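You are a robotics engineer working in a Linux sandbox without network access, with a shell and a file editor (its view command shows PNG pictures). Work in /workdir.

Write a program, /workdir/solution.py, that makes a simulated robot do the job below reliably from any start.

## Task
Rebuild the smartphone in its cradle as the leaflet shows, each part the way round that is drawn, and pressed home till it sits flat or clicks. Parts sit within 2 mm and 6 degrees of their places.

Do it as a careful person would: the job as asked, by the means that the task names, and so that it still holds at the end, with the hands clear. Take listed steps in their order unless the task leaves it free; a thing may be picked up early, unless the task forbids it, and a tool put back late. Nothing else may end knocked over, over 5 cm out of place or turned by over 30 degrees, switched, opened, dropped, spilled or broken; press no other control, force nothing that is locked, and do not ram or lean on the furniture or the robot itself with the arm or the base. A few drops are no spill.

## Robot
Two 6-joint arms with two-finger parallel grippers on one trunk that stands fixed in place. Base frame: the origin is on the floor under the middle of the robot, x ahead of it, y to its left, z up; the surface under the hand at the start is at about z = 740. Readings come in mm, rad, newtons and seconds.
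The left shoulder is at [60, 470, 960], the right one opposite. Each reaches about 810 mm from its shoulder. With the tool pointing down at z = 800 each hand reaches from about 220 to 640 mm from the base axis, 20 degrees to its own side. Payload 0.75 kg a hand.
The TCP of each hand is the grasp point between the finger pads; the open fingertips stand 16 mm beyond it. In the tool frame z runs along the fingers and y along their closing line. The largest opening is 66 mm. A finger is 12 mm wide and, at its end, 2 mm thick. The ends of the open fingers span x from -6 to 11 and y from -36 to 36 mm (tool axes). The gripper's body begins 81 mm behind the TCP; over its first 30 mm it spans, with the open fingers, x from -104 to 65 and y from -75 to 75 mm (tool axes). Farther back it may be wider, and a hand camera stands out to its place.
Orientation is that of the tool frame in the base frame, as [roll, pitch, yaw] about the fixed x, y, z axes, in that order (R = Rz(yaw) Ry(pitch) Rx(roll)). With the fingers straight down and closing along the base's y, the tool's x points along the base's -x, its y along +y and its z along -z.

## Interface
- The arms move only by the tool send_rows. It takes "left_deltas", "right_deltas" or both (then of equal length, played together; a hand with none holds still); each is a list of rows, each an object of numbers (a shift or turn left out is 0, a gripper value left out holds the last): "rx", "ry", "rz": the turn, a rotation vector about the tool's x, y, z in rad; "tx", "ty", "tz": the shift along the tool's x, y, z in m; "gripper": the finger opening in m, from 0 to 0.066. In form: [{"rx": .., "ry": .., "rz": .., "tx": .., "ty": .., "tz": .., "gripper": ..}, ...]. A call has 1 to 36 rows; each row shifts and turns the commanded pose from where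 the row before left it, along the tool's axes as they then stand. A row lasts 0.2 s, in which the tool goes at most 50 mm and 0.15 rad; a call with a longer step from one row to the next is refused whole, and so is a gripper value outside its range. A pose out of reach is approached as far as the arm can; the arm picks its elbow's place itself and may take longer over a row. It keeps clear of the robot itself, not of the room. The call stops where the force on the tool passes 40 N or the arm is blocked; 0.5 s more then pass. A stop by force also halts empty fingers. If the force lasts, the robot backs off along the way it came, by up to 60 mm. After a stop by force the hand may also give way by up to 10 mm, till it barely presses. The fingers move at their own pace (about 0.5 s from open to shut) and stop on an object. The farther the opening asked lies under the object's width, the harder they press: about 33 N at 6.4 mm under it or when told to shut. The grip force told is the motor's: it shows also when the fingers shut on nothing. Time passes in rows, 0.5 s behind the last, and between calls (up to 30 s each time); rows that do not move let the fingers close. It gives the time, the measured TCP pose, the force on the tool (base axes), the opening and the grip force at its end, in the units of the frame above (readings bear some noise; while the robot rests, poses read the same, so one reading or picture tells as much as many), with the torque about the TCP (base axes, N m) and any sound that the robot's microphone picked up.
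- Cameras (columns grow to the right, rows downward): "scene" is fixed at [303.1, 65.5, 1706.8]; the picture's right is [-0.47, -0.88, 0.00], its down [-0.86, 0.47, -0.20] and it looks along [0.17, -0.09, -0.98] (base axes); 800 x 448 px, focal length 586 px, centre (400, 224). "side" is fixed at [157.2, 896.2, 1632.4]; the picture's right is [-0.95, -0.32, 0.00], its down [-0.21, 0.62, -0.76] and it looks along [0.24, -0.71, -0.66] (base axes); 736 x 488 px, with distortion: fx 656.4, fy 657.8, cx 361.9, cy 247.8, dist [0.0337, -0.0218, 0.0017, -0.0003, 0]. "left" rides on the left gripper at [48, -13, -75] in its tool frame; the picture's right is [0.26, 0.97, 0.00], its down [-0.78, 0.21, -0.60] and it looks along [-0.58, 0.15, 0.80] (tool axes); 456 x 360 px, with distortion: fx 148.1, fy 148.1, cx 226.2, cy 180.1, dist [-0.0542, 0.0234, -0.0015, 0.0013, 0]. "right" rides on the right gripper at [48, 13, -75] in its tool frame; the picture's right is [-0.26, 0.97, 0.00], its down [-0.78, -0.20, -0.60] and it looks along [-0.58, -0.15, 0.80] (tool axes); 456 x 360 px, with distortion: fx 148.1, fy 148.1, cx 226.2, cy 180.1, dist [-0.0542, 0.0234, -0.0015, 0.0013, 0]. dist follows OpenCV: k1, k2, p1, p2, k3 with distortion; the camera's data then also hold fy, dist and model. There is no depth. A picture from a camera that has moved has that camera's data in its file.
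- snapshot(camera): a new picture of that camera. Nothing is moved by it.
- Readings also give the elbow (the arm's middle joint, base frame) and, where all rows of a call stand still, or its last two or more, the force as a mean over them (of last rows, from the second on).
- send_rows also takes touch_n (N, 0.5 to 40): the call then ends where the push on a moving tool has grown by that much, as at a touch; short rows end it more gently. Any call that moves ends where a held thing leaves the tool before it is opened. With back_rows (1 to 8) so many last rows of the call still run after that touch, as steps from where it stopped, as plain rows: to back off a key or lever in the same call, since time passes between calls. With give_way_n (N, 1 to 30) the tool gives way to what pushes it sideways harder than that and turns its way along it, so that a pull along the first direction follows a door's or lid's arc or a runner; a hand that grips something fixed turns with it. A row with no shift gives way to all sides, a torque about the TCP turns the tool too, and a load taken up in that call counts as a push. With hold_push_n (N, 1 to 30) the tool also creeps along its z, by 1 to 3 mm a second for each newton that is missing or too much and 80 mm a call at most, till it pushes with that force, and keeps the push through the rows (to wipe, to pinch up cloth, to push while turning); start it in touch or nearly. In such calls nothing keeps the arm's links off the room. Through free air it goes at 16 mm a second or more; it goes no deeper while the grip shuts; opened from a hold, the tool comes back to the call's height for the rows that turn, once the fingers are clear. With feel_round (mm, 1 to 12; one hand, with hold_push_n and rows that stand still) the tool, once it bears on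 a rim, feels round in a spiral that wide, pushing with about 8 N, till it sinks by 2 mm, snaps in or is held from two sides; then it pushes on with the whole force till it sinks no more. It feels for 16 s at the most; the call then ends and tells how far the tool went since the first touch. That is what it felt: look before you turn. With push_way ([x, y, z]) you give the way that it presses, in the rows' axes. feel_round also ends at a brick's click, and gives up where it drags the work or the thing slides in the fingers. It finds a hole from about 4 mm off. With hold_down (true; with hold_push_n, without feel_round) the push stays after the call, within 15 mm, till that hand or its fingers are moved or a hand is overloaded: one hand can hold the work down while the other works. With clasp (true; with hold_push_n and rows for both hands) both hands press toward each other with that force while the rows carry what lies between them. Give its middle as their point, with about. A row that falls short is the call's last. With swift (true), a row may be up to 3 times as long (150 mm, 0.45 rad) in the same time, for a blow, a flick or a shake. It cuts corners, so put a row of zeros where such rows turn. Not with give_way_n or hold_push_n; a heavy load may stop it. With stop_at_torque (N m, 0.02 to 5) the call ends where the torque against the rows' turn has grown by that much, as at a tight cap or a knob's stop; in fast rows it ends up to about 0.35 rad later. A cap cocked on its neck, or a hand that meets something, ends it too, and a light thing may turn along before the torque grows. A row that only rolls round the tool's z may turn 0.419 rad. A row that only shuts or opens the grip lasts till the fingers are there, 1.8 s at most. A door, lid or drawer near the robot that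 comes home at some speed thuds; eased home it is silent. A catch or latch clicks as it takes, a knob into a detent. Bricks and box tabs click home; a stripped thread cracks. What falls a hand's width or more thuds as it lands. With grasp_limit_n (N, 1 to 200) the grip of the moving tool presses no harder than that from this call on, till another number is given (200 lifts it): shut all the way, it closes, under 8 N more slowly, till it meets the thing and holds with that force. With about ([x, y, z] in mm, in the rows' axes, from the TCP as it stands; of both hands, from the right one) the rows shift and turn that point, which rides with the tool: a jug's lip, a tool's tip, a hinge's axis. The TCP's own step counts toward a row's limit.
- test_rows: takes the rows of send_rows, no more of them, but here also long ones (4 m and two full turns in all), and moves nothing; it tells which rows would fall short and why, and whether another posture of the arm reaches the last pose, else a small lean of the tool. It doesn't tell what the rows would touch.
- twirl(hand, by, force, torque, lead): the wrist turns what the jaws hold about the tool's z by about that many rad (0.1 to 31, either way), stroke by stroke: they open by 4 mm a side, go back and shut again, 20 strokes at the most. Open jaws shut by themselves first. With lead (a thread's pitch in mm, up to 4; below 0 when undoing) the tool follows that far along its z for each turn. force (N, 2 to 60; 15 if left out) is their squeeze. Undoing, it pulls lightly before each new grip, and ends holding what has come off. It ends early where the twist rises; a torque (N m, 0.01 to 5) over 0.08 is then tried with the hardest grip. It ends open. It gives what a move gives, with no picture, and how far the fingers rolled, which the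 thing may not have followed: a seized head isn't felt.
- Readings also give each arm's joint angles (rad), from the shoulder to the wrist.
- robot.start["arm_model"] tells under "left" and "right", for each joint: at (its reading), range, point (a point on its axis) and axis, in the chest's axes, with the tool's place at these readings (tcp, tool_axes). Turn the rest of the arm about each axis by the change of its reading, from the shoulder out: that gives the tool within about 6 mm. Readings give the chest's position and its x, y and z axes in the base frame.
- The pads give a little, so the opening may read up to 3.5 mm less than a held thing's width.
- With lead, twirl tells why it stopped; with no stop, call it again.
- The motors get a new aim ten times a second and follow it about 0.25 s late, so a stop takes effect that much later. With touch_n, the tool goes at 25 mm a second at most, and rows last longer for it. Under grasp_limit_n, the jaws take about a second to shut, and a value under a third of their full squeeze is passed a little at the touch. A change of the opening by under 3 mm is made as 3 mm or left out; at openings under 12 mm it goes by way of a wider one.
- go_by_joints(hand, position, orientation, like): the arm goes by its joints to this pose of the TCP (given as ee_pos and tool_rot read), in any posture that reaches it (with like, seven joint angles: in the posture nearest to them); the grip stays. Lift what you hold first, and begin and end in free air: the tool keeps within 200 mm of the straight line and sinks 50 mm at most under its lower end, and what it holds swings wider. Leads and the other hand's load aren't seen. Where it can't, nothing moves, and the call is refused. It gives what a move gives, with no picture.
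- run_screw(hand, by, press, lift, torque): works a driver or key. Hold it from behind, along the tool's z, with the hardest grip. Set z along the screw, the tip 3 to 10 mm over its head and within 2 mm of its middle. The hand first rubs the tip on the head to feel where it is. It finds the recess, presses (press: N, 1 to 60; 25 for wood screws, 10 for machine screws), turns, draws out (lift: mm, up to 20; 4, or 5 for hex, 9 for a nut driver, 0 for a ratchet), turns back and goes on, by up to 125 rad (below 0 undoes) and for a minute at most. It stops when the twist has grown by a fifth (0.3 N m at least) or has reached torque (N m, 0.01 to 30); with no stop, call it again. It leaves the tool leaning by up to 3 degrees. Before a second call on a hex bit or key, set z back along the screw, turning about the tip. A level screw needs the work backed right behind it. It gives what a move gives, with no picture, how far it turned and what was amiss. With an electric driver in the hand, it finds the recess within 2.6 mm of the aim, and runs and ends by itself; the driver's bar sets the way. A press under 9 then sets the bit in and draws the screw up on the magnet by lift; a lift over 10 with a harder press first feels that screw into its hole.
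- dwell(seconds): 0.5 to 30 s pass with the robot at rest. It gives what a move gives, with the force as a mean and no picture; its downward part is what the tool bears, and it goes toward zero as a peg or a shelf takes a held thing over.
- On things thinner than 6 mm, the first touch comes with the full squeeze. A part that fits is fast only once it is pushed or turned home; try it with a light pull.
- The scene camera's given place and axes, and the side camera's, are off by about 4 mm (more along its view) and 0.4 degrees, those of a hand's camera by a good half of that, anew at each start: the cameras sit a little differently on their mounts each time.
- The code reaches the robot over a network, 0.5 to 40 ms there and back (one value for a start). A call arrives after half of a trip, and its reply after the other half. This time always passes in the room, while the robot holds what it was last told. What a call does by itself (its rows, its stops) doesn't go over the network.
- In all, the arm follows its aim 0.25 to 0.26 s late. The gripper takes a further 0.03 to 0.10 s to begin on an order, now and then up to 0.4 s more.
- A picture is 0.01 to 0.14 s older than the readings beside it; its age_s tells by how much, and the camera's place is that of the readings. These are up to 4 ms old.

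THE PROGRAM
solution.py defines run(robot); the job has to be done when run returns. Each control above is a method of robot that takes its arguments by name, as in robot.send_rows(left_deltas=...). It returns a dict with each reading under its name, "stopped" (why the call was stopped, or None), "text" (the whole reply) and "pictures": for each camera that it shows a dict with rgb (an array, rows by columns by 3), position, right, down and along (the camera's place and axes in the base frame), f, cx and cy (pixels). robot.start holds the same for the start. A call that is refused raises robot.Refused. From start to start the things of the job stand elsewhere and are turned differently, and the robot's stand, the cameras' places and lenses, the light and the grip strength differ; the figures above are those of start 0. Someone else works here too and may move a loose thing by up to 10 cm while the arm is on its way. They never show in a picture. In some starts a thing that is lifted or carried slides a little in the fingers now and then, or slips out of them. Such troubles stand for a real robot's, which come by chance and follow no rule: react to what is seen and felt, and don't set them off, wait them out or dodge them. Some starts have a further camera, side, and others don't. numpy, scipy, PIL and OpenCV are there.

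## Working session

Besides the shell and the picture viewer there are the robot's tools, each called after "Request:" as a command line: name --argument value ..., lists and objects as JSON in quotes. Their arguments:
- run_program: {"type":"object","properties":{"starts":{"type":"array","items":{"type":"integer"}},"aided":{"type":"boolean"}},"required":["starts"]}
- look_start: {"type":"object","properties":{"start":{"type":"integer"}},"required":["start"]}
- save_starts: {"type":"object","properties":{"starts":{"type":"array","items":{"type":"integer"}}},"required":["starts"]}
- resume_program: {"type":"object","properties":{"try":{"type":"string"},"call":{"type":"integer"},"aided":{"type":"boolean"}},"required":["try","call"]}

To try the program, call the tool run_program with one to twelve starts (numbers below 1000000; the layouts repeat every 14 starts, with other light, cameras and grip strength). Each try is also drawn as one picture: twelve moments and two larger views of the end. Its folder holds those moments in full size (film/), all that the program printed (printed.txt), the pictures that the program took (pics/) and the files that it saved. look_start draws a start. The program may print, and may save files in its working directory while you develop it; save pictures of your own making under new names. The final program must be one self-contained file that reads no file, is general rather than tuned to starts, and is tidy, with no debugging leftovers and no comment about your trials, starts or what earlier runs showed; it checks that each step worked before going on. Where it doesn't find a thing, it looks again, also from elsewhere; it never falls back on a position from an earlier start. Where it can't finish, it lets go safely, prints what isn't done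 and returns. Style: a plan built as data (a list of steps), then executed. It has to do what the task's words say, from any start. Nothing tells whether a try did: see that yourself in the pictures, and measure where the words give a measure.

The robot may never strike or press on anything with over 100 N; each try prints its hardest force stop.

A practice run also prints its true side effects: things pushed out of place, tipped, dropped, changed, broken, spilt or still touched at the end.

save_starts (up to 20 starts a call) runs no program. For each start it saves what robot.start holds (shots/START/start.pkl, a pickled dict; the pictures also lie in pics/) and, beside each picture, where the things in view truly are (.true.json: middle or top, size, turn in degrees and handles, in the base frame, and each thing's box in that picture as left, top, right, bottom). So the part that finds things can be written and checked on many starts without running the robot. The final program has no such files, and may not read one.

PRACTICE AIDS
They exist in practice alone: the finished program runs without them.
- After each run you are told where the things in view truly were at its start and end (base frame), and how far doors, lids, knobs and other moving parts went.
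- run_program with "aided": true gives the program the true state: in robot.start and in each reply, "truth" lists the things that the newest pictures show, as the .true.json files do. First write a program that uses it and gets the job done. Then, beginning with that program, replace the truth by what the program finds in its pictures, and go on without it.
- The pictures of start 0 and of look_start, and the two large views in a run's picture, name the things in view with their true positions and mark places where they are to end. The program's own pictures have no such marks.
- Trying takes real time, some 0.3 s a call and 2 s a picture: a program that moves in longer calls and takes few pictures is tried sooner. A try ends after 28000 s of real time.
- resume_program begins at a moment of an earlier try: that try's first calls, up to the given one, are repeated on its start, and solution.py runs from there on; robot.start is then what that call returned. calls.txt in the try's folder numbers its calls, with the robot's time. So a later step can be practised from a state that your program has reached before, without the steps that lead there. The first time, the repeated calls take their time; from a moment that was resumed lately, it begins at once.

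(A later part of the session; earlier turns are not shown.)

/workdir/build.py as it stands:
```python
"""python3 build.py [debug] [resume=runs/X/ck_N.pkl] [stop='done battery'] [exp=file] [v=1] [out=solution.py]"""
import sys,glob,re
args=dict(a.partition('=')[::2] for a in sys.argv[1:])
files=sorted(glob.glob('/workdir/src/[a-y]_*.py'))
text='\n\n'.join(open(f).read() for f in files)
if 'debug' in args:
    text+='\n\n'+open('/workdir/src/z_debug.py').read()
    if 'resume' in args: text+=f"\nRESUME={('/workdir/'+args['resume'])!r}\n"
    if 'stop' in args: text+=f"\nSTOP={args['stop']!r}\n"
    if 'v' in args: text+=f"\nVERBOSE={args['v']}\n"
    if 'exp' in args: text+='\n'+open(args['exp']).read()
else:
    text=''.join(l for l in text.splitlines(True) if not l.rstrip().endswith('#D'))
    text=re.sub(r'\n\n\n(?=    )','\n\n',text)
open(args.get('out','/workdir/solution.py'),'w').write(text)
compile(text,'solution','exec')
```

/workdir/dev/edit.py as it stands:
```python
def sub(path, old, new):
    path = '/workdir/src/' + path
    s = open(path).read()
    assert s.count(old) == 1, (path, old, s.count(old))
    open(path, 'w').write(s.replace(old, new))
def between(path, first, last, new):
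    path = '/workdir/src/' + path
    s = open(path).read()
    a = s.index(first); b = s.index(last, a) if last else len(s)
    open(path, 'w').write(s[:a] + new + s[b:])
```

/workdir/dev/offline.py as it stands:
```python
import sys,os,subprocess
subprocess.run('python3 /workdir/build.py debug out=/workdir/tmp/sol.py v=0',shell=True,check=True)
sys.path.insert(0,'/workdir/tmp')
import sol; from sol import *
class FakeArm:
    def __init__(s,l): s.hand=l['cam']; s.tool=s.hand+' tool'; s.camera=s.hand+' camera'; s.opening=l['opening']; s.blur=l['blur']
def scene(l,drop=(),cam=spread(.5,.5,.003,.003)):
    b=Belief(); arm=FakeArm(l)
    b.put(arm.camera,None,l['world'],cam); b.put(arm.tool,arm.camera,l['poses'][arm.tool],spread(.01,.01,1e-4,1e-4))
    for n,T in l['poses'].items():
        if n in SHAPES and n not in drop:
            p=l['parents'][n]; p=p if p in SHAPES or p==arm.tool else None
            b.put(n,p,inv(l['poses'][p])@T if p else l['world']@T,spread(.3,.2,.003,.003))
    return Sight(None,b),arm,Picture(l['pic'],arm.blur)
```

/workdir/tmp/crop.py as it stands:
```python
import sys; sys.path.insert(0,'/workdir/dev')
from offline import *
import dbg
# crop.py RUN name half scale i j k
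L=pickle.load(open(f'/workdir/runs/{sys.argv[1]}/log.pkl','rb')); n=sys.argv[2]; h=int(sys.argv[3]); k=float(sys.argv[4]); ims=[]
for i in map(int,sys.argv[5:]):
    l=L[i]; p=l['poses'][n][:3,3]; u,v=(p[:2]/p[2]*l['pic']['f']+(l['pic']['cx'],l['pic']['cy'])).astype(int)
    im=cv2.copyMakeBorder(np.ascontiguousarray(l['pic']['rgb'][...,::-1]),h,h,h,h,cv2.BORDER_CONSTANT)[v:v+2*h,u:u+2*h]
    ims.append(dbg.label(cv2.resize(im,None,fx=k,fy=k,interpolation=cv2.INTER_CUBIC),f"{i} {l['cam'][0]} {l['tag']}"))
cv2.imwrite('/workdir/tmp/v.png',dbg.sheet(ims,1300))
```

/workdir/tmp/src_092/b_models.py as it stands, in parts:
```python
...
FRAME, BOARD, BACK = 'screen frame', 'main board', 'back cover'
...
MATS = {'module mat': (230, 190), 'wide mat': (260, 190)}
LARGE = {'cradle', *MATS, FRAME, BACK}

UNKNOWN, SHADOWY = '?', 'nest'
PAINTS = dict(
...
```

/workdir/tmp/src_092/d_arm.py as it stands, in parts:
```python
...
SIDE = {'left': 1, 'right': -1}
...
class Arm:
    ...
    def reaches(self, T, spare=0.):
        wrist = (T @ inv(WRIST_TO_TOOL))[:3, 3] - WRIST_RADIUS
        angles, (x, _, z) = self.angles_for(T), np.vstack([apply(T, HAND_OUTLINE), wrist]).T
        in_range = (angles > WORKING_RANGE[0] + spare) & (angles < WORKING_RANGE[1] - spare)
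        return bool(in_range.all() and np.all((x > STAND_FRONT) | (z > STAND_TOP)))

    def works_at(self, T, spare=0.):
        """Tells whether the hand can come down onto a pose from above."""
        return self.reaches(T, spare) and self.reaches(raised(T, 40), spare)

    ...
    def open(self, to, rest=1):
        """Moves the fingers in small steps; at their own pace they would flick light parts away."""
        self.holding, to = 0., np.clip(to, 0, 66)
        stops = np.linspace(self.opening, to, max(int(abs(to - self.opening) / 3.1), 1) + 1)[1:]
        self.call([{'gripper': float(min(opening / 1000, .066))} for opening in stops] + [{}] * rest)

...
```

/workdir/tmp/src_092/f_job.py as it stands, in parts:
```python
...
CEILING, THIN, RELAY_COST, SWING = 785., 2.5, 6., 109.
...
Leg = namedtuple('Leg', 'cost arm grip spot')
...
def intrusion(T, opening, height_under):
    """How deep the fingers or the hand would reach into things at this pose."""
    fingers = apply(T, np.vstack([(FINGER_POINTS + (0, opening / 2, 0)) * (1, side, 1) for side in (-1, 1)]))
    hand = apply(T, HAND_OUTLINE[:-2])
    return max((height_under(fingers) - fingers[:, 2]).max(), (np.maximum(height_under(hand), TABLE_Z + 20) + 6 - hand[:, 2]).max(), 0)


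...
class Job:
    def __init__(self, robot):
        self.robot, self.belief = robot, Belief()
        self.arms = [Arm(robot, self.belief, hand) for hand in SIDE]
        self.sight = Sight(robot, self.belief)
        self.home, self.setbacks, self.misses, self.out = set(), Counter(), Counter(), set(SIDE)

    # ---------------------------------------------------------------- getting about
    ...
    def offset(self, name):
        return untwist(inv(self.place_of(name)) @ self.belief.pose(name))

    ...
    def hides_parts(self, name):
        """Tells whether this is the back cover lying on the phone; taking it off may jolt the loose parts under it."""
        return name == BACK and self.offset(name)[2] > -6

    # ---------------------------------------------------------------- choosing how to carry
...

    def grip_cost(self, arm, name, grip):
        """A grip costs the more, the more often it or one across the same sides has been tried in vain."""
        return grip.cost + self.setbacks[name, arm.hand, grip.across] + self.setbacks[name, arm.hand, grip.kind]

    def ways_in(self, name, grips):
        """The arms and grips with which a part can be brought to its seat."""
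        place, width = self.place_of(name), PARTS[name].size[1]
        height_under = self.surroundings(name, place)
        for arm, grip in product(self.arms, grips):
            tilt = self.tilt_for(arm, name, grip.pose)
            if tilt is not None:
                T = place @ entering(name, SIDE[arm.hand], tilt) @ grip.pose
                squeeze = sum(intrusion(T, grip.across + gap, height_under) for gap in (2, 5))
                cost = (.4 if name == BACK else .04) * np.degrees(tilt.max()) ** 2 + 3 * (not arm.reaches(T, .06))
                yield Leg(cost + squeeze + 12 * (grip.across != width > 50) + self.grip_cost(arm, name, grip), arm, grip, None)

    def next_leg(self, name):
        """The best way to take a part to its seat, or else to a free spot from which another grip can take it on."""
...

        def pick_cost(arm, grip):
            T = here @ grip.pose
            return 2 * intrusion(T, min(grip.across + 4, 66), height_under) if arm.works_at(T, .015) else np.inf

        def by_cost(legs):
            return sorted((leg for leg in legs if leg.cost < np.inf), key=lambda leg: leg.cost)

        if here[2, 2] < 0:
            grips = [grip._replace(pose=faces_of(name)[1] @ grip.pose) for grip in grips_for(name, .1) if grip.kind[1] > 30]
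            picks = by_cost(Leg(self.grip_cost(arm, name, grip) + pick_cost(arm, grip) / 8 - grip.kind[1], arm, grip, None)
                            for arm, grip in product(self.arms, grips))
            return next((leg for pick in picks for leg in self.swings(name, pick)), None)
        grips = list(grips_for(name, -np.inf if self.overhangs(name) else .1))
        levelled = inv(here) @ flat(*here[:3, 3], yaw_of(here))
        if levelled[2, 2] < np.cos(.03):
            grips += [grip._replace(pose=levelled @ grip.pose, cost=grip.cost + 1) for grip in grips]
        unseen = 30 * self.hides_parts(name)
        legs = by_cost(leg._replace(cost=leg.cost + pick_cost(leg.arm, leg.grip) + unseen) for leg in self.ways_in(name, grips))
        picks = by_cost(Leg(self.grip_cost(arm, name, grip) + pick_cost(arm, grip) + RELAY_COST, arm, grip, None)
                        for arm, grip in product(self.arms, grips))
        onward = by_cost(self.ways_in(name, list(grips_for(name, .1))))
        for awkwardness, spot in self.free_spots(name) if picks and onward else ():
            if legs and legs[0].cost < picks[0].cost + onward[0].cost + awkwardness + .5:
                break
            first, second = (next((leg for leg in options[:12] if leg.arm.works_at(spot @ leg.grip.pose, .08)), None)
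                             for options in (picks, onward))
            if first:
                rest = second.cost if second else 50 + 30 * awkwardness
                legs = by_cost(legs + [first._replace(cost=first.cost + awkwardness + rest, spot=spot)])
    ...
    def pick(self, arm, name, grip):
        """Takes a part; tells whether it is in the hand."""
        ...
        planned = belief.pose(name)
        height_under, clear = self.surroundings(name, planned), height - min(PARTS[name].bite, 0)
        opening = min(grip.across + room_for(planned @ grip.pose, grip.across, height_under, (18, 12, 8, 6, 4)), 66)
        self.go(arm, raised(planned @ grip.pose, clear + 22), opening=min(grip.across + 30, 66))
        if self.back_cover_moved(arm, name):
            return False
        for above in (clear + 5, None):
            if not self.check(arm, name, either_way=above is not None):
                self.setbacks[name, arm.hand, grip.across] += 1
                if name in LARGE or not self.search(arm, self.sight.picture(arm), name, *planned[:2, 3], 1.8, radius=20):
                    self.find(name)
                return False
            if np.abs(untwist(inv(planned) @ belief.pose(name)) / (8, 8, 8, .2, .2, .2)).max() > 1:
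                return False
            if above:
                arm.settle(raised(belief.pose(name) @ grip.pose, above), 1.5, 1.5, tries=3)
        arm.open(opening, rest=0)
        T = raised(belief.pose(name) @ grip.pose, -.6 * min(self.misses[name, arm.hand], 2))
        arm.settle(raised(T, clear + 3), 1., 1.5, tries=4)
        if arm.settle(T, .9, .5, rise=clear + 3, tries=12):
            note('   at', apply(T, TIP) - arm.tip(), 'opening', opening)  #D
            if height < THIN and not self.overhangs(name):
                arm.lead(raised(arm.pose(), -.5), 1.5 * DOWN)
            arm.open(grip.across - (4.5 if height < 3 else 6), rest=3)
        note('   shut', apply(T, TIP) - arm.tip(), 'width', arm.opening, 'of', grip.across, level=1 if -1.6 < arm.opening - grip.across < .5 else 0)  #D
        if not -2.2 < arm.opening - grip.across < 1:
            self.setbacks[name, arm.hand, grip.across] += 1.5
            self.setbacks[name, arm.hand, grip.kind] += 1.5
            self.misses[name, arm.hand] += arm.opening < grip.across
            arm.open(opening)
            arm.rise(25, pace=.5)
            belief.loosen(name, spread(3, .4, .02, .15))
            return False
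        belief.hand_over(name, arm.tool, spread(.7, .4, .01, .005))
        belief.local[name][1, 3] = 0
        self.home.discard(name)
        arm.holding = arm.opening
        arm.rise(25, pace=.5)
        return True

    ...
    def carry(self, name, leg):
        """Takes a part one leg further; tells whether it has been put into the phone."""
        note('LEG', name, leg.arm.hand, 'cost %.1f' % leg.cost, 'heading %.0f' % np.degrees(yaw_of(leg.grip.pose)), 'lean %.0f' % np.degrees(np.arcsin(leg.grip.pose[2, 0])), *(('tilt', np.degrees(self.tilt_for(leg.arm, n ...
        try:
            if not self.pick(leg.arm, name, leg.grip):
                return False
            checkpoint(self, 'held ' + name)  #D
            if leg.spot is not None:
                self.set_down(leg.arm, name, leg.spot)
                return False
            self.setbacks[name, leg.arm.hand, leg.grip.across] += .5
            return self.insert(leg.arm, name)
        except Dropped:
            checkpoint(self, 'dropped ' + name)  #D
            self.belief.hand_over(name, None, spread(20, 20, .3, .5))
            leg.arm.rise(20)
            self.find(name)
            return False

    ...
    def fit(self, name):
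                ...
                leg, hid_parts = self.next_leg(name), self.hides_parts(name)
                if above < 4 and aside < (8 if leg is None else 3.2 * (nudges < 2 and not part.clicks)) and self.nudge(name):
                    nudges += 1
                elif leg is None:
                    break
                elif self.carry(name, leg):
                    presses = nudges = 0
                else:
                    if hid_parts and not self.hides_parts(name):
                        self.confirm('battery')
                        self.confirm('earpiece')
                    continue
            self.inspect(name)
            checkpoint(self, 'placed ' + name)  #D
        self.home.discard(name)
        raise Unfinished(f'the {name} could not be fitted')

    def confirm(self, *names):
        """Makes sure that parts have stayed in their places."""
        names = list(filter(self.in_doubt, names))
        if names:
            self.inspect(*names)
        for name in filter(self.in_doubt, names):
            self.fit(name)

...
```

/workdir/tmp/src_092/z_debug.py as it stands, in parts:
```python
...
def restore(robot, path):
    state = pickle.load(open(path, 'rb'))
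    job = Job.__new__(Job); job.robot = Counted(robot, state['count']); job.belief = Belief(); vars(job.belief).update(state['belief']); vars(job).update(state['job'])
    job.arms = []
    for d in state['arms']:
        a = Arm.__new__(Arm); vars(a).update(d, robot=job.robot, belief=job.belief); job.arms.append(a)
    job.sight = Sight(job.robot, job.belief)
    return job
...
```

```bash
cd /workdir; python3 - <<'EOF'
import pickle,numpy as np
L=pickle.load(open('runs/092_start121/log.pkl','rb'))
out=[]
for i,l in enumerate(L):
    if 'earpiece' not in l['poses'] or float(l['tag'])<350: continue
    p=l['poses']['earpiece'][:3,3]; u,v=p[:2]/p[2]*l['pic']['f']+(l['pic']['cx'],l['pic']['cy'])
    if p[2]>0 and np.linalg.norm(p)<125 and 20<u<436 and 20<v<340: out.append((i,l['tag'],int(np.linalg.norm(p))))
print(out)
EOF
grep -n "^CK" runs/092_start121/trace.txt | sed -n '20,60p' | cut -c1-70
```

```text
[(96, '696.5', 122), (97, '710.0', 113), (107, '775.9', 122), (178, '1170.7', 116), (179, '1184.4', 106), (180, '1186.7', 106), (181, '1199.8', 105)]
457:CK 220 held vibration unit t=384 truth [526.0, -157.0, 782.0] yaw 
497:CK 241 placed vibration unit t=422 truth [488.0, 74.0, 765.0] yaw 
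498:CK 241 done vibration unit t=422 truth [488.0, 74.0, 765.0] yaw -9
517:CK 252 held loudspeaker t=442 truth [517.0, -32.0, 780.0] yaw -87.
542:CK 268 held loudspeaker t=470 truth [395.0, 33.0, 770.0] yaw -90.0
582:CK 288 placed loudspeaker t=497 truth [488.0, 111.0, 765.0] yaw -9
583:CK 288 done loudspeaker t=497 truth [488.0, 111.0, 765.0] yaw -90.
601:CK 299 held charging socket t=517 truth [523.0, -91.0, 783.0] yaw 
628:CK 317 held charging socket t=553 truth [396.0, 32.0, 768.0] yaw -
663:CK 332 placed charging socket t=573 truth [488.0, 89.0, 766.0] yaw
689:CK 347 placed charging socket t=596 truth [488.0, 89.0, 765.0] yaw
690:CK 347 done charging socket t=596 truth [488.0, 89.0, 765.0] yaw -
711:CK 353 done vibration unit t=604 truth [489.0, 74.0, 765.0] yaw -9
712:CK 353 done loudspeaker t=604 truth [488.0, 111.0, 765.0] yaw -90.
732:CK 365 held main board t=624 truth [395.0, 220.0, 785.0] yaw -88.0
734:CK 366 dropped main board t=627 truth [508.0, 150.0, 747.0] yaw -8
769:CK 380 held main board t=659 truth [508.0, 149.0, 773.0] yaw -89.0
794:CK 397 held main board t=691 truth [398.0, 54.0, 769.0] yaw -89.0 
836:CK 418 placed main board t=722 truth [572.0, 95.0, 764.0] yaw -90.
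837:CK 418 done main board t=722 truth [572.0, 95.0, 764.0] yaw -90.0 
856:CK 430 held card reader t=743 truth [467.0, -132.0, 783.0] yaw -87
881:CK 446 held card reader t=771 truth [397.0, 32.0, 770.0] yaw -91.0
928:CK 464 placed card reader t=797 truth [572.0, 82.0, 767.0] yaw -90
955:CK 477 placed card reader t=817 truth [572.0, 81.0, 766.0] yaw -90
956:CK 477 done card reader t=817 truth [572.0, 81.0, 766.0] yaw -90.0
973:CK 483 done main board t=826 truth [572.0, 95.0, 764.0] yaw -90.0 
992:CK 495 held chip shield t=853 truth [466.0, -63.0, 779.0] yaw -87.
1036:CK 513 placed chip shield t=888 truth [571.0, 106.0, 767.0] yaw -
1063:CK 526 placed chip shield t=907 truth [572.0, 106.0, 766.0] yaw -
1064:CK 526 done chip shield t=907 truth [572.0, 106.0, 766.0] yaw -92
1081:CK 532 done main board t=916 truth [572.0, 95.0, 764.0] yaw -90.0
1103:CK 544 held battery t=934 truth [392.0, 310.0, 786.0] yaw -88.0 t
1145:CK 565 placed battery t=966 truth [528.0, 96.0, 765.0] yaw -90.0 
1146:CK 565 done battery t=966 truth [528.0, 96.0, 765.0] yaw -90.0 ti
1167:CK 571 done vibration unit t=975 truth [488.0, 74.0, 765.0] yaw -
1168:CK 571 done loudspeaker t=975 truth [488.0, 111.0, 765.0] yaw -90
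1185:CK 581 held speaker cover t=992 truth [412.0, -142.0, 783.0] yaw 
1263:CK 604 held speaker cover t=1031 truth [417.0, 54.0, 766.0] yaw -
1302:CK 621 placed speaker cover t=1056 truth [488.0, 96.0, 770.0] yaw
1327:CK 635 placed speaker cover t=1076 truth [488.0, 95.0, 768.0] yaw
1328:CK 635 done speaker cover t=1076 truth [488.0, 95.0, 768.0] yaw -
```

```bash
cd /workdir; python3 - <<'EOF'
import pickle,numpy as np
L=pickle.load(open('runs/092_start121/log.pkl','rb'))
out=[]
for i,l in enumerate(L):
    if 'earpiece' not in l['poses'] or float(l['tag'])<340: continue
    p=l['poses']['earpiece'][:3,3]; u,v=p[:2]/p[2]*l['pic']['f']+(l['pic']['cx'],l['pic']['cy'])
    if p[2]>0 and np.linalg.norm(p)<150 and 20<u<436 and 20<v<340: out.append((i,l['tag'],int(np.linalg.norm(p))))
print(out)
EOF

```

```text
[(46, '341.1', 146), (49, '349.7', 135), (95, '694.1', 128), (96, '696.5', 122), (97, '710.0', 113), (98, '716.0', 147), (106, '773.7', 130), (107, '775.9', 122), (108, '791.4', 143), (111, '811.4', 144), (114, '820.2', 144), (119, '856.4', 136), (120, '858.6', 125), (121, '881.7', 148), (124, '900.8', 148), (127, '909.8', 143), (133, '938.2', 143), (134, '940.5', 136), (135, '954.0', 129), (158, '1079.7', 144), (163, '1104.8', 134), (164, '1107.1', 125), (165, '1119.0', 147), (168, '1139.5', 145), (174, '1157.2', 136), (177, '1166.6', 133), (178, '1170.7', 116), (179, '1184.4', 106), (180, '1186.7', 106), (181, '1199.8', 105), (182, '1204.3', 137), (187, '1229.5', 142), (188, '1231.9', 134)]
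```

```bash
cd /workdir; python3 tmp/crop.py 092_start121 earpiece 22 4.8 49 95 97 98 106 107 108 111 114 119 120 121 124 127 133 135 158 163 164 165 168 174
```

```text
(no output)
```

View /workdir/tmp/v.png

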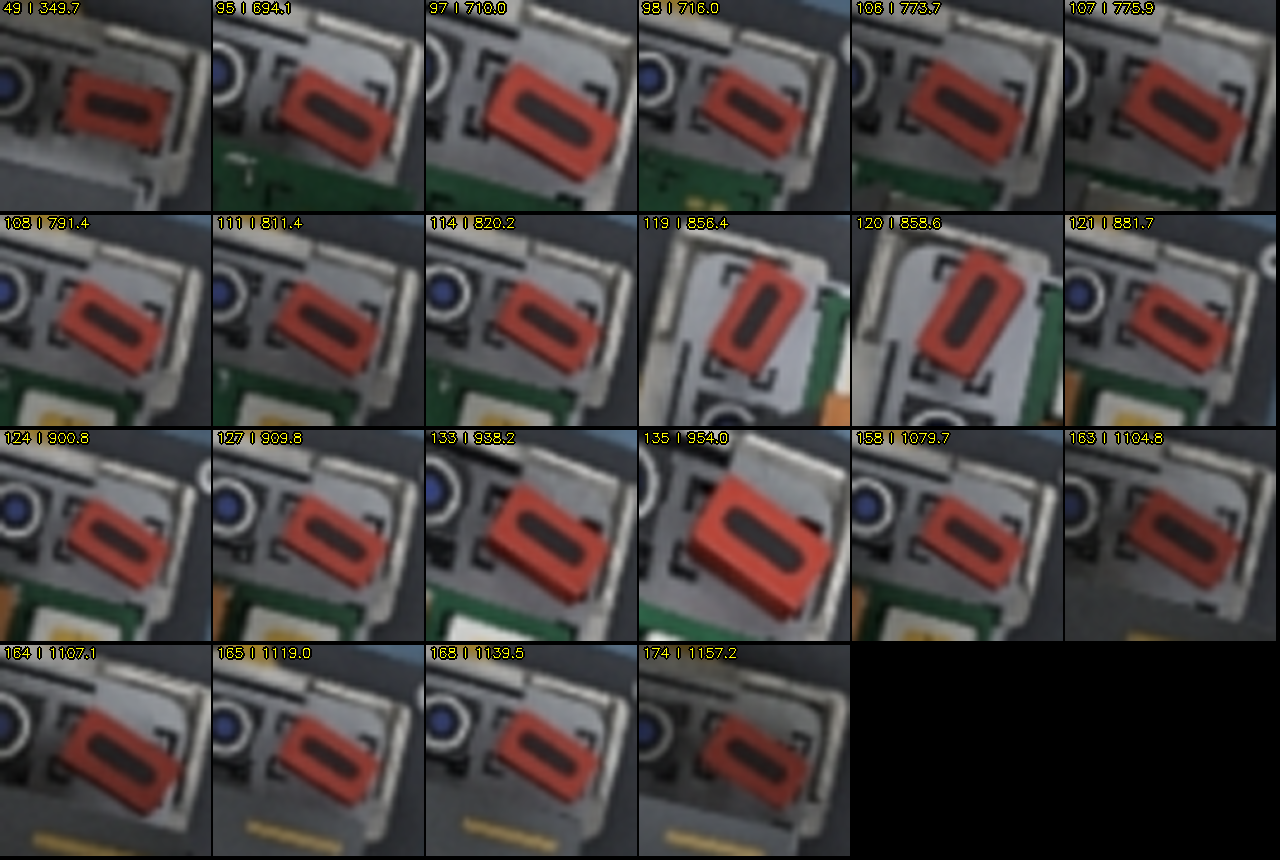

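```bash
cd /workdir; python3 - <<'EOF'
import pickle,numpy as np
L=pickle.load(open('runs/092_start121/log.pkl','rb'))
out=[]
for i,l in enumerate(L):
    if 'earpiece' not in l['poses'] or not 340<float(l['tag'])<700: continue
    p=l['poses']['earpiece'][:3,3]; u,v=p[:2]/p[2]*l['pic']['f']+(l['pic']['cx'],l['pic']['cy'])
    if p[2]>0 and np.linalg.norm(p)<230 and 10<u<446 and 10<v<350: out.append(i)
print(*out)
open('tmp/args.txt','w').write(' '.join(map(str,out[:36])))
EOF
python3 tmp/crop.py 092_start121 earpiece 15 6 $(cat tmp/args.txt)
```

```text
46 47 48 49 50 51 54 55 56 57 59 60 61 65 66 67 68 72 76 77 78 81 84 89 95 96
```

View /workdir/tmp/v.png

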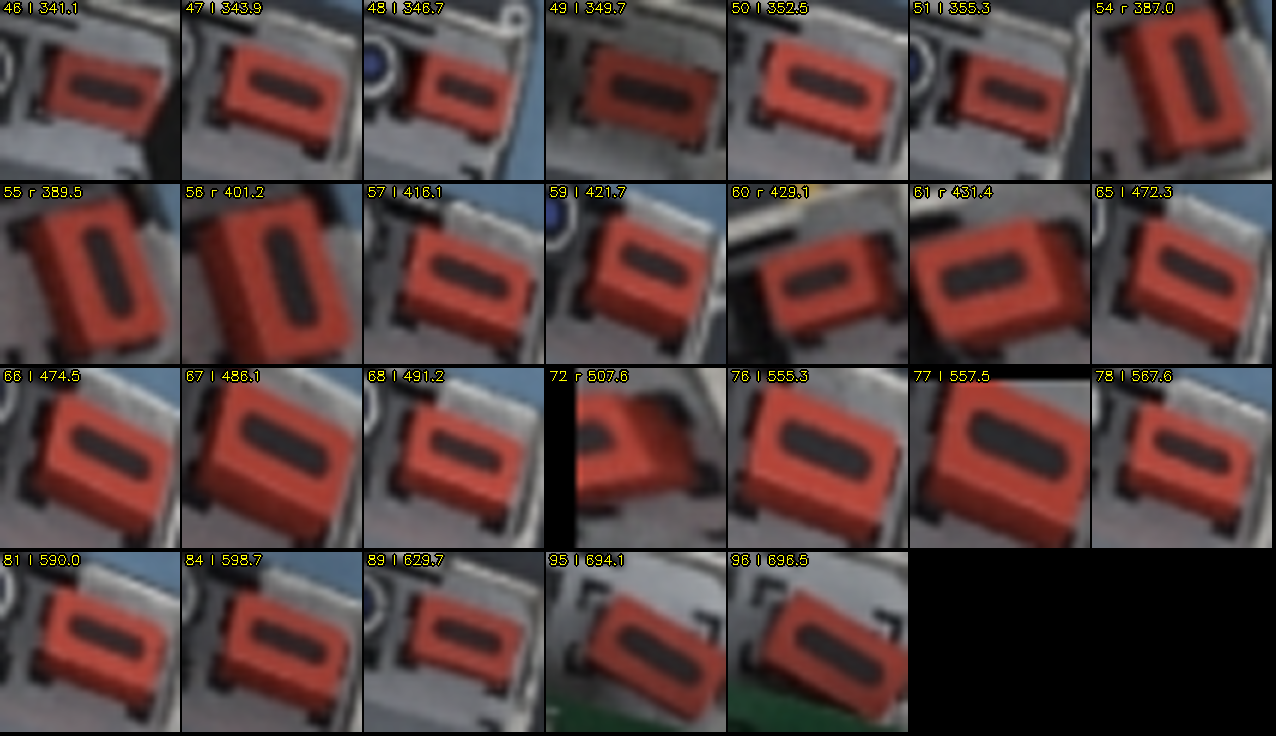

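```bash
cd /workdir; cat > tmp/ed.py <<'EOF'
from edit import *
f='f_job.py'
sub(f, """        self.home, self.setbacks, self.misses, self.out = set(), Counter(), Counter(), set(SIDE)
""", """        self.home, self.out = set(), set(SIDE)
        self.setbacks, self.misses, self.tries = Counter(), Counter(), Counter()
""")
between(f, "    def grip_cost(self, arm, name, grip):", "    def ways_in(", '''    def setback(self, arm, grip):
        """A grip costs the more, the more often it or one across the same sides has failed since the last pick."""
        return self.setbacks[arm.hand, grip.across] + self.setbacks[arm.hand, grip.kind]

''')
sub(f, """                cost = (.4 if name == BACK else .04) * np.degrees(tilt.max()) ** 2 + 3 * (not arm.reaches(T, .06))
                yield Leg(cost + squeeze + 12 * (grip.across != width > 50) + self.grip_cost(arm, name, grip), arm, grip, None)
""", """                cost = (.4 if name == BACK else .04) * np.degrees(tilt.max()) ** 2 + 3 * (not arm.reaches(T, .06))
                cost += 12 * (grip.across != width > 50) + self.tries[name, arm.hand, grip.across] / 2
                yield Leg(grip.cost + squeeze + cost, arm, grip, None)
""")
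sub(f, """        def pick_cost(arm, grip):
            T = here @ grip.pose
            return 2 * intrusion(T, min(grip.across + 4, 66), height_under) if arm.works_at(T, .015) else np.inf
""", """        def pick_cost(arm, grip, caution=2.):
            T = here @ grip.pose
            if not arm.works_at(T, .015):
                return np.inf
            return caution * intrusion(T, min(grip.across + 4, 66), height_under) + self.setback(arm, grip)
""")
sub(f, "Leg(self.grip_cost(arm, name, grip) + pick_cost(arm, grip) / 8 - grip.kind[1], arm, grip, None)", "Leg(grip.cost + pick_cost(arm, grip, .25) - grip.kind[1], arm, grip, None)")
sub(f, """        picks = by_cost(Leg(self.grip_cost(arm, name, grip) + pick_cost(arm, grip) + RELAY_COST, arm, grip, None)
                        for arm, grip in product(self.arms, grips))
""", """        picks = by_cost(Leg(grip.cost + pick_cost(arm, grip) + RELAY_COST, arm, grip, None) for arm, grip in product(self.arms, grips))
""")
sub(f, """                self.setbacks[name, arm.hand, grip.across] += 1
""", """                self.setbacks[arm.hand, grip.across] += 1
""")
sub(f, """            self.setbacks[name, arm.hand, grip.across] += 1.5
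            self.setbacks[name, arm.hand, grip.kind] += 1.5
""", """            self.setbacks[arm.hand, grip.across] += 2.5
            self.setbacks[arm.hand, grip.kind] += 1.5
""")
sub(f, """        self.home.discard(name)
        arm.holding = arm.opening
""", """        self.home.discard(name)
        self.setbacks.clear()
        arm.holding = arm.opening
""")
sub(f, "            self.setbacks[name, leg.arm.hand, leg.grip.across] += .5\n", "            self.tries[name, leg.arm.hand, leg.grip.across] += 1\n")
sub(f, '''        """Tells whether this is the back cover lying on the phone; taking it off may jolt the loose parts under it."""
        return name == BACK and self.offset(name)[2] > -6
''', '''        """Tells whether this is a cover lying on the phone; if it has to come off, the parts under it need a new look."""
        return name in LOOSE_UNDER and self.offset(name)[2] > -6
''')
sub(f, """                    if hid_parts and not self.hides_parts(name):
                        self.confirm('battery')
                        self.confirm('earpiece')
                    continue
""", """                    if (hid_parts or leg.spot is None) and not self.hides_parts(name):
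                        for other in LOOSE_UNDER.get(name, ()):
                            self.confirm(other)
                    continue
""")
sub('b_models.py', """LARGE = {'cradle', *MATS, FRAME, BACK}
""", """LARGE = {'cradle', *MATS, FRAME, BACK}
LOOSE_UNDER = {'speaker cover': ('vibration unit', 'loudspeaker'), 'board cover': (BOARD,), BACK: ('battery', 'earpiece')}
""")
sub('z_debug.py', "vars(job).update(state['job'])\n", "job.tries = Counter(); vars(job).update(state['job'])\n")
EOF
PYTHONPATH=dev python3 tmp/ed.py; python3 build.py debug resume=runs/092_start119/ck_378.pkl 'stop=done main board' v=1; grep -n "experiment\|dropped" tmp/x95.py | head; cat src/c_match.py
```

```text
1:_exp = experiment
2:def experiment(job):
# ------------------------------------------------------------------------------------------------ matching

RGB_TO_YCC = np.array([[.299, .587, .114], [-.169, -.331, .5], [.5, -.419, -.081]], np.float32) * 1.7
HUE_WEIGHTS = np.float32([1, 2, 2])


def colour_of(paint):
    name, _, side = paint.partition('|')
    return RGB_TO_YCC @ np.array(PAINTS.get(name, (0, 0, 0)), np.float32) * (.72 if side else 1)


def smooth(image, sigma):
    return cv2.GaussianBlur(image, (0, 0), sigma)


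def grow(mask, by):
    return cv2.dilate(mask.astype(np.uint8), cv2.getStructuringElement(cv2.MORPH_ELLIPSE, (2 * by + 1,) * 2)) > 0


def raster(bodies, x0, y0, pitch, width, height):
    """Draws (shape, pose in the camera) pairs on a grid of the plane z = 1.

    Returns each pixel's face number, its inverse depth, and the paint and body number of each face."""
    xs = (x0 + pitch * np.arange(width)).astype(np.float32)
    ys = (y0 + pitch * np.arange(height)).astype(np.float32)
    near, face = np.zeros((height, width), np.float32), np.zeros((height, width), np.int16)
    drawn = [(UNKNOWN, -1)]
    for body, (shape, T) in enumerate(bodies):
        corners, normals, first = apply(T, shape.corners), shape.normals @ T[:3, :3].T, shape.first[:-1]
        offsets = np.sum(normals * corners[first], 1)
        cells = (corners[:, :2] / np.maximum(corners[:, 2:], 1e-3) - (x0, y0)) / pitch
        low = np.clip(np.ceil(np.minimum.reduceat(cells, first)), 0, (width, height)).astype(int)
        high = np.clip(np.floor(np.maximum.reduceat(cells, first)) + 1, 0, (width, height)).astype(int)
        behind = np.minimum.reduceat(corners[:, 2], first) < 1
        low[behind], high[behind] = 0, (width, height)
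        edges = np.cross(corners[shape.next], corners)
        edges[np.abs(edges[:, 0]) < 1e-9, 0] = 1e-9
        slope, start, is_left = -edges[:, 1:2] / edges[:, :1], -edges[:, 2:] / edges[:, :1], edges[:, :1] > 0
        planes = (normals / np.minimum(offsets, -1e-3)[:, None]).astype(np.float32)
        facing = (offsets < -1e-3) & (high > low).all(1) & (np.maximum.reduceat(corners[:, 2], first) > 1)
        for f in np.flatnonzero(facing):
            ring = slice(shape.first[f], shape.first[f + 1])
            box = slice(low[f, 1], high[f, 1]), slice(low[f, 0], high[f, 0])
            x, y = xs[box[1]], ys[box[0]]
            cut = slope[ring] * y + start[ring]
            left = np.where(is_left[ring], cut, -1e9).max(0).astype(np.float32)[:, None]
            right = np.where(is_left[ring], 1e9, cut).min(0).astype(np.float32)[:, None]
            nearness = (planes[f, 1] * y + planes[f, 2])[:, None] + planes[f, 0] * x
            front = (x >= left) & (x <= right) & (nearness > near[box])
            np.copyto(near[box], nearness, where=front)
            np.copyto(face[box], len(drawn), where=front)
            drawn.append((shape.paints[f], body))
    return face, near, drawn


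def from_above(bodies, x, y, half, pitch):
    """The paints, and each pixel's paint number and height, in a square around (x, y); columns run along x, rows along y."""
    size, distance, level = 2 * int(half / pitch) + 1, 15000., apply(bodies[0][1], bodies[0][0].corners[0])[2]
    view, corner = inv(pose_of(np.diag([1., -1, -1]), (x, y, level + distance))), -(size // 2) * pitch / distance
    face, near, drawn = raster([(shape, view @ T) for shape, T in bodies], corner, corner, pitch / distance, size, size)
    paints, numbers = np.unique([paint.partition('|')[0] for paint, _ in drawn], return_inverse=True)
    return paints, numbers[face[::-1]], level + distance - 1 / np.maximum(near[::-1], .5 / distance)


class Picture:
    def __init__(self, taken, blur=.7):
        self.image = taken['rgb'].astype(np.float32) @ RGB_TO_YCC.T
        self.focal = np.array([taken['f'], taken.get('fy', taken['f'])])
        self.centre = np.array([taken['cx'], taken['cy']])
        self.size = np.array(self.image.shape[1::-1])
        self.distortion = taken.get('dist', (0, 0, 0, 0, 0))
        U, _, V = np.linalg.svd(np.array([taken['right'], taken['down'], taken['along']], float).T)
        self.pose = pose_of(U @ V, taken['position'])
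        self.blur, self.levels = blur, {}

    def sample(self, points, step):
        """The colours at which points in the camera's axes show, smoothed for a step in pixels, and which are in view."""
        if step not in self.levels:
            self.levels[step] = smooth(self.image, .8 * np.sqrt(step * step - 1)) if step > 1 else self.image
        x, y = (points[:, :2] / np.maximum(points[:, 2:], 1)).T
        k1, k2, p1, p2, _ = self.distortion
        r2 = np.minimum(x * x + y * y, 6)
        gain = 1 + r2 * (k1 + k2 * r2)
        u = self.focal[0] * (x * gain + 2 * p1 * x * y + p2 * (r2 + 2 * x * x)) + self.centre[0]
        v = self.focal[1] * (y * gain + p1 * (r2 + 2 * y * y) + 2 * p2 * x * y) + self.centre[1]
        inside = (u > 1) & (u < self.size[0] - 2) & (v > 1) & (v < self.size[1] - 2)
        u, v = (np.resize(a.astype(np.float32), (len(points) // 256 + 1, 256)) for a in (u, v))
        colours = cv2.remap(self.levels[step], u, v, cv2.INTER_CUBIC, borderMode=cv2.BORDER_REPLICATE)
        return colours.reshape(-1, 3)[:len(points)], inside


class Template:
    """The models as the camera should see them, kept for a band of pixels along the edges of the moving ones."""

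    def __init__(self, picture, moving, still, step):
        self.picture, self.step, self.empty = picture, step, True
        self.pitch = pitch = step / picture.focal[0]
        corners = np.vstack([apply(T, shape.corners) for shape, T in moving])
        seen = corners[:, :2] / np.maximum(corners[:, 2:], 5)
        self.low = low = np.maximum(seen.min(0) - 6 * pitch, -picture.centre / picture.focal)
        high = np.minimum(seen.max(0) + 6 * pitch, (picture.size - picture.centre) / picture.focal)
        width, height = np.ceil((high - low) / pitch).astype(int)
        self.size = height, width
        if min(self.size) < 8:
            return
        fine, blur = (3, picture.blur) if step == 1 else (2, .8)
        face, near, drawn = raster(moving + still, *(low - pitch * (fine - 1) / (2 * fine)), pitch / fine, width * fine, height * fine)
        drawn = [(UNKNOWN if step == 1 and paint.startswith(SHADOWY) else paint, body) for paint, body in drawn]
        paints = [UNKNOWN] + sorted({paint for paint, _ in drawn} - {UNKNOWN})
        label = np.array([paints.index(paint) for paint, _ in drawn], np.uint8)[face]
        mine = np.array([0 <= body < len(moving) for _, body in drawn])[face]

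        def pooled(mask):
            return cv2.resize(mask.view(np.uint8) * 255, (width, height), interpolation=cv2.INTER_AREA) > 0

        square, reach = np.ones((3, 3), np.uint8), int(1.5 + 1.5 * blur)
        own = cv2.dilate(near * mine, square)
        edges = pooled((cv2.dilate(label, square) != cv2.erode(label, square)) & (own > 0))
        known = ~grow(pooled((label == 0) | ~mine & (own > 0) & (near > own * 1.012)), reach)
        known[[0, 1, -2, -1]] = known[:, [0, 1, -2, -1]] = False
        band = grow(edges, reach + 2) & known
        self.at, self.core, self.extent = np.nonzero(band), grow(edges, reach)[band], grow(edges, reach).sum()
        if self.core.sum() < 20:
            return
        self.empty, count = False, len(self.core)
        own, mine = (layer[fine // 2::fine, fine // 2::fine] for layer in (own, mine))
        self.label, self.palette = label[fine // 2::fine, fine // 2::fine], np.array([colour_of(p) for p in paints])  #D
        self.inner = ~grow(~mine, reach + 1)[band]
        nearness = np.where(mine, cv2.dilate(own, square), cv2.dilate(own, np.ones((2 * reach + 5,) * 2, np.uint8)))[band]
        self.points = np.c_[low[0] + pitch * self.at[1], low[1] + pitch * self.at[0], np.ones(count)] / np.maximum(nearness, 1e-4)[:, None]
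        slot = np.full(self.size, -1)
        slot[band] = np.arange(count)
        beside = (slot[self.at[0] + dy, self.at[1] + dx] for dy, dx in ((0, 1), (0, -1), (1, 0), (-1, 0)))
        self.beside = [np.where(other < 0, slot[band], other) for other in beside]
        shares, colours = [], []
        self.kept = []  #D
        for number, box in enumerate(ndimage.find_objects(label), 1):
            if box is None:
                continue
            y, x = (slice(max(b.start // fine - reach - 2, 0), min(b.stop // fine + reach + 3, n)) for b, n in zip(box, self.size))
            rows = slot[y, x]
            if rows.max() >= 0:
                patch = (label[y.start * fine:y.stop * fine, x.start * fine:x.stop * fine] == number).astype(np.float32)
                patch = smooth(cv2.resize(patch, rows.shape[::-1], interpolation=cv2.INTER_AREA), blur)
                shares.append(np.zeros((2, count), np.float32))
                shares[-1][:, rows[rows >= 0]] = patch[rows >= 0], (smooth(patch, .9) if step == 1 else patch)[rows >= 0]
                colours.append(colour_of(paints[number]))
                self.kept.append(paints[number])  #D
        self.bright_share, self.hue_share = np.stack(shares, 2)
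        self.colours = self.nominal = np.array(colours)
        self.trust = np.ones(count, np.float32)

    def painted(self, colours):
        return np.hstack([self.bright_share @ colours[:, :1], self.hue_share @ colours[:, 1:]])

    def gradients(self, values):
        east, west, south, north = (values[other] for other in self.beside)
        return (east - west) / 2, (south - north) / 2, east + west + south + north - 4 * values

    def around(self, values, sigma):
        sheet = np.zeros(self.size + values.shape[1:], np.float32)
        sheet[self.at] = values
        box = (int(2.4 * sigma) | 1,) * 2
        return (smooth(sheet, sigma) if sigma < 2 else cv2.blur(cv2.blur(sheet, box), box))[self.at]

    def explain(self, shift, freedom):
        """What is left of the picture once light and paints are fitted, with the moving bodies shifted."""
        image, self.inside = self.picture.sample(apply(shift, self.points), self.step)
        weight = self.inside * (self.trust + .02)
        sums = self.around(np.c_[weight * image[:, 0], weight * (self.bright_share @ self.colours[:, 0])], 5) + 1e-2
        shade = sums[:, 0] / sums[:, 1]
        level = (weight @ image[:, 0] + 1) / (weight @ (self.bright_share @ self.nominal[:, 0]) + 1)
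        image /= (np.clip(shade * (weight.sum() + 1e-6) / (weight @ shade + 1e-6), .3, 3) * level)[:, None]
        if freedom:
            ridge, fitted = 1.5 / freedom, []
            for share, channels in ((self.bright_share, slice(0, 1)), (self.hue_share, slice(1, 3))):
                weighted = (share * weight[:, None]).T
                fitted.append(np.linalg.solve(weighted @ share + ridge * np.eye(len(weighted)),
                                              weighted @ image[:, channels] + ridge * self.nominal[:, channels]))
            self.colours = np.hstack(fitted).astype(np.float32)
        self.image, self.model = image, self.painted(self.colours)
        return image - self.model

    def normal_equations(self, shift, anchor, freedom, scale):
        """Least squares for a further shift, counted in the axes of anchor."""
        rest = self.explain(shift, freedom)
        gx, gy, bend = self.gradients(self.model)
        slope = (gx * gx + gy * gy).sum(1)
        use = self.core & self.inside & (slope > 12)
        bend = bend[:, 0] * use
        self.softer = float((self.trust * bend) @ rest[:, 0] / ((self.trust * bend) @ bend + 1e3))
        rest[:, 0] -= self.softer * bend
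        local = self.around(np.c_[(rest * rest).sum(1), slope], .8)
        self.trust = (1 / (1 + local[:, 0] / (3 * scale ** 2 + .5 * local[:, 1]))).astype(np.float32)
        points, weight, gx, gy, rest = self.points[use], self.trust[use] / (1 + slope[use] / 2500), gx[use], gy[use], rest[use]
        flows = []
        for axis in (0, 1):
            way = np.zeros_like(points)
            way[:, axis], way[:, 2] = 1, -points[:, axis] / points[:, 2]
            way /= self.pitch * points[:, 2:]
            flows.append(np.hstack([way @ anchor[:3, :3], np.cross(points - anchor[:3, 3], way) @ anchor[:3, :3]]))
        U, V = flows
        self.last = use, weight, U, V, gx, gy, rest  #D
        xx, xy, yy = ((weight * (a * b).sum(1))[:, None] for a, b in ((gx, gx), (gx, gy), (gy, gy)))
        noise = 8 * max(weight @ (rest * rest).sum(1) / (weight.sum() + 1e-6), 30)
        return ((U.T @ (xx * U + xy * V) + V.T @ (xy * U + yy * V)) / noise,
                -(U.T @ (weight * (gx * rest).sum(1)) + V.T @ (weight * (gy * rest).sum(1))) / noise)

    def likeness(self):
        """How well the fine structure of the picture goes with that of the model, from -1 to 1."""
        if self.empty:
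            return 0.
        inside = self.inside[:, None].astype(np.float32)
        weight = self.around(inside[:, 0], 2.5)[:, None] + 1e-3
        a, b = ((layer - self.around(layer * inside, 2.5) / weight) * inside * self.core[:, None] * HUE_WEIGHTS
                for layer in (self.image, self.painted(.2 * self.nominal + .8 * self.colours)))
        return float((a * b).sum() / np.sqrt((a * a).sum() * (b * b).sum() + 1e-6))

    def support(self, marks=False):
        """The share of the model's edges that the picture shows too, in the colours they should have.

        With marks, only the edges inside the outline count, and against the model if they hardly show."""
        if self.empty:
            return 0.
        seen, drawn = (np.hstack(self.gradients(layer * HUE_WEIGHTS)[:2]) for layer in (self.image, self.painted(self.nominal)))
        power = (drawn * drawn).sum(1)
        weight = self.core * self.inside * (self.inner if marks else 1) * power / (power + 60)
        return float(weight @ (2 * (seen * drawn).sum(1) / ((seen * seen).sum(1) + power + 1e-3) - .25 * marks) / (weight.sum() + 5))

    def in_view(self, contrast):
        """The share of the model's edges that the picture could show, with at least this contrast."""
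        if self.empty:
            return 0.
        slope = self.around(np.square(np.hstack(self.gradients(self.painted(self.nominal) * HUE_WEIGHTS)[:2])).sum(1), 1.5)
        return (self.core & self.inside & (slope >= contrast ** 2)).sum() / self.extent

    def rating(self):
        return self.likeness() + self.support() + self.support(marks=True)


def align(picture, moving, still, anchor, prior, steps):
    """Shifts the moving bodies, as one, till they match the picture; all poses are in the camera's axes.

    Returns the shift in the axes of anchor, the information that the picture gives on it, and the last template."""
    stiffness, shift, information = np.linalg.inv(prior), np.eye(4), np.zeros((6, 6))
    for step in steps:
        now, further = anchor @ shift, np.eye(4)
        template = Template(picture, [(shape, now @ inv(anchor) @ T) for shape, T in moving], still, step)
        for i in range(0 if template.empty else 9):
            freedom, scale = (1 if i else .05, 8) if step == 1 else (.03 * (i > 2), 16)
            information, pull = template.normal_equations(now @ further @ inv(now), now, freedom, scale)
            change = np.linalg.solve(information + stiffness, pull - stiffness @ untwist(shift @ further))
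            further = further @ twist(change)
            if i > 1 and change @ information @ change < .1:
                break
        shift = shift @ further
    return untwist(shift), information, template
```

Request:
resume_program --try "092_start119" --call 378 --aided true

```text
start 119: the program ran to its end; ended at 753 s after 66 calls; force stops 0; side effects: none; picture: runs/093_start119/film.png
truly, at the start (base frame, mm): screen frame middle [565.0, 200.0, 756.0], turned -94.0 degrees; earpiece middle [579.0, -274.0, 755.0], turned -95.0 degrees; loudspeaker middle [535.0, -146.0, 756.0], turned -95.0 degrees; vibration unit middle [524.0, -270.0, 756.0], turned -95.0 degrees; main board middle [429.0, 211.0, 755.0], turned -94.0 degrees; flat battery pack middle [436.0, 300.0, 756.0], turned -94.0 degrees; main camera middle [590.0, -151.0, 756.0], turned -95.0 degrees; wide camera middle [584.0, -213.0, 756.0], turned -95.0 degrees; charging socket block middle [529.0, -208.0, 756.0], turned -95.0 degrees; chip shield middle [478.0, -168.0, 754.0], turned -95.0 degrees; card reader middle [472.0, -238.0, 754.0], turned -95.0 degrees; board cover middle [422.0, -153.0, 754.0], turned -95.0 degrees; speaker cover middle [414.0, -243.0, 754.0], turned -95.0 degrees; back cover middle [496.0, 121.0, 750.0], turned -102.0 degrees; wide plug middle [354.0, -458.0, 744.0], turned -90.0 degrees; module mat middle [500.0, -205.0, 746.0], turned -95.0 degrees
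truly, at the end (base frame, mm): screen frame middle [540.0, 45.0, 761.0], turned -90.0 degrees; earpiece middle [596.0, 27.0, 764.0], turned -90.0 degrees; loudspeaker middle [488.0, 60.0, 765.0], turned -90.0 degrees; vibration unit middle [488.0, 24.0, 765.0], turned -90.0 degrees; main board middle [571.0, 45.0, 764.0], turned -90.0 degrees; flat battery pack middle [436.0, 300.0, 756.0], turned -94.0 degrees; main camera middle [594.0, 65.0, 766.0], turned -89.0 degrees; wide camera middle [595.0, 48.0, 765.0], turned -90.0 degrees; charging socket block middle [488.0, 39.0, 765.0], turned -89.0 degrees; chip shield middle [478.0, -168.0, 754.0], turned -95.0 degrees; card reader middle [472.0, -238.0, 754.0], turned -95.0 degrees; board cover middle [422.0, -153.0, 754.0], turned -95.0 degrees; speaker cover middle [414.0, -243.0, 754.0], turned -95.0 degrees; back cover middle [496.0, 121.0, 750.0], turned -102.0 degrees; wide parts mat middle [517.0, 249.0, 746.0], turned -94.0 degrees; wide plug middle [354.0, -458.0, 744.0], turned -90.0 degrees
LEG main board left cost 0.0 heading 0 lean 28 tilt [0. 0.]
   ends main board [ 0.39 -0.13 -0.05]
   see l main board      like 0.19 sup 0.02 shift [-1.4  -0.93 -0.5 ] [ 1. -0.  2.] chi 2.5 blur 0.74
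   see l main board      like 0.21 sup 0.04 shift [-3.86 -3.48 -3.1 ] [288.  31.   6.] chi 3.9 blur 0.74
FOUND main board [482.12 159.79 749.62  -1.75   0.77 -13.62]
LEG main board left cost 8.9 heading 0 lean 28 tilt [0. 0.]
LEG main board left cost 8.8 heading 180 lean 20 to [380.  40.   0.]
   at [-0.86  0.43 -1.05] opening 57
   shut [-2.49  1.06 -0.36] width 52.3 of 53
CK 405 held main board t=692 truth [486.0, 167.0, 777.0] yaw -102.0 tilt 13 [770.0, 785.0]
   room 10
LEG main board left cost 0.0 heading 0 lean 28 tilt [0. 0.]
   at [ 0.01 -0.28 -0.5 ] opening 66
   shut [ 0.25 -2.39  0.17] width 52.5 of 53
CK 423 held main board t=723 truth [381.0, 50.0, 769.0] yaw -88.0 tilt 1 [767.0, 771.0]
   OFFSET main board [  1.63  -2.36   9.22 -36.65 -85.21  -1.79]
   OFFSET main board [ -0.17   0.03  -0.33 -19.44 -29.74 -10.64]
  DRAWN main board True corner [ 0.13 -0.15 -1.2 ] [-19. -30. -11.] worst [-0.39  0.19]
   room 10
  INSPECT main board 3 [ 0.16  0.13 -0.33  8.1   8.91 -3.64] misfit [ 0.26 -0.01]
CK 444 placed main board t=753 truth [571.0, 45.0, 764.0] yaw -90.0 tilt 0 [762.0, 766.0]
CK 444 done main board t=753 truth [571.0, 45.0, 764.0] yaw -90.0 tilt 0 [762.0, 766.0]
END calls 444 pictures 21 cpu 17
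```

```bash
cd /workdir; ls -t tmp/*.py | head -12; cat solution.py | tail -5 >/dev/null; ls runs/089_start110 runs/088_start110 | head -30; cat dev/offline.py; sed -n 255,270p runs/079_start110/calls.txt | cut -c1-150
```

```text
tmp/ed.py
tmp/sol.py
tmp/xb.py
tmp/bk.py
tmp/ins.py
tmp/solution_079.py
tmp/raw.py
tmp/x95.py
tmp/m5.py
tmp/m4.py
tmp/m3.py
tmp/m2.py
runs/088_start110:
calls.txt
film
film.png
pics
printed.txt
solution.py

runs/089_start110:
calls.txt
film
film.png
pics
printed.txt
solution.py
import sys,os,subprocess
subprocess.run('python3 /workdir/build.py debug out=/workdir/tmp/sol.py v=0',shell=True,check=True)
sys.path.insert(0,'/workdir/tmp')
import sol; from sol import *
class FakeArm:
    def __init__(s,l): s.hand=l['cam']; s.tool=s.hand+' tool'; s.camera=s.hand+' camera'; s.opening=l['opening']; s.blur=l['blur']
def scene(l,drop=(),cam=spread(.5,.5,.003,.003)):
    b=Belief(); arm=FakeArm(l)
    b.put(arm.camera,None,l['world'],cam); b.put(arm.tool,arm.camera,l['poses'][arm.tool],spread(.01,.01,1e-4,1e-4))
    for n,T in l['poses'].items():
        if n in SHAPES and n not in drop:
            p=l['parents'][n]; p=p if p in SHAPES or p==arm.tool else None
            b.put(n,p,inv(l['poses'][p])@T if p else l['world']@T,spread(.3,.2,.003,.003))
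    return Sight(None,b),arm,Picture(l['pic'],arm.blur)
255 429.2 s send_rows
256 430.7 s send_rows
257 432.3 s send_rows
258 433.8 s send_rows
259 435.4 s send_rows
260 436.9 s send_rows
261 437.0 s snapshot
262 438.8 s send_rows
263 440.1 s send_rows
264 443.5 s send_rows
265 447.4 s send_rows
266 447.5 s snapshot
267 450.4 s send_rows
268 450.4 s snapshot
269 453.1 s send_rows
270 453.2 s snapshot
```

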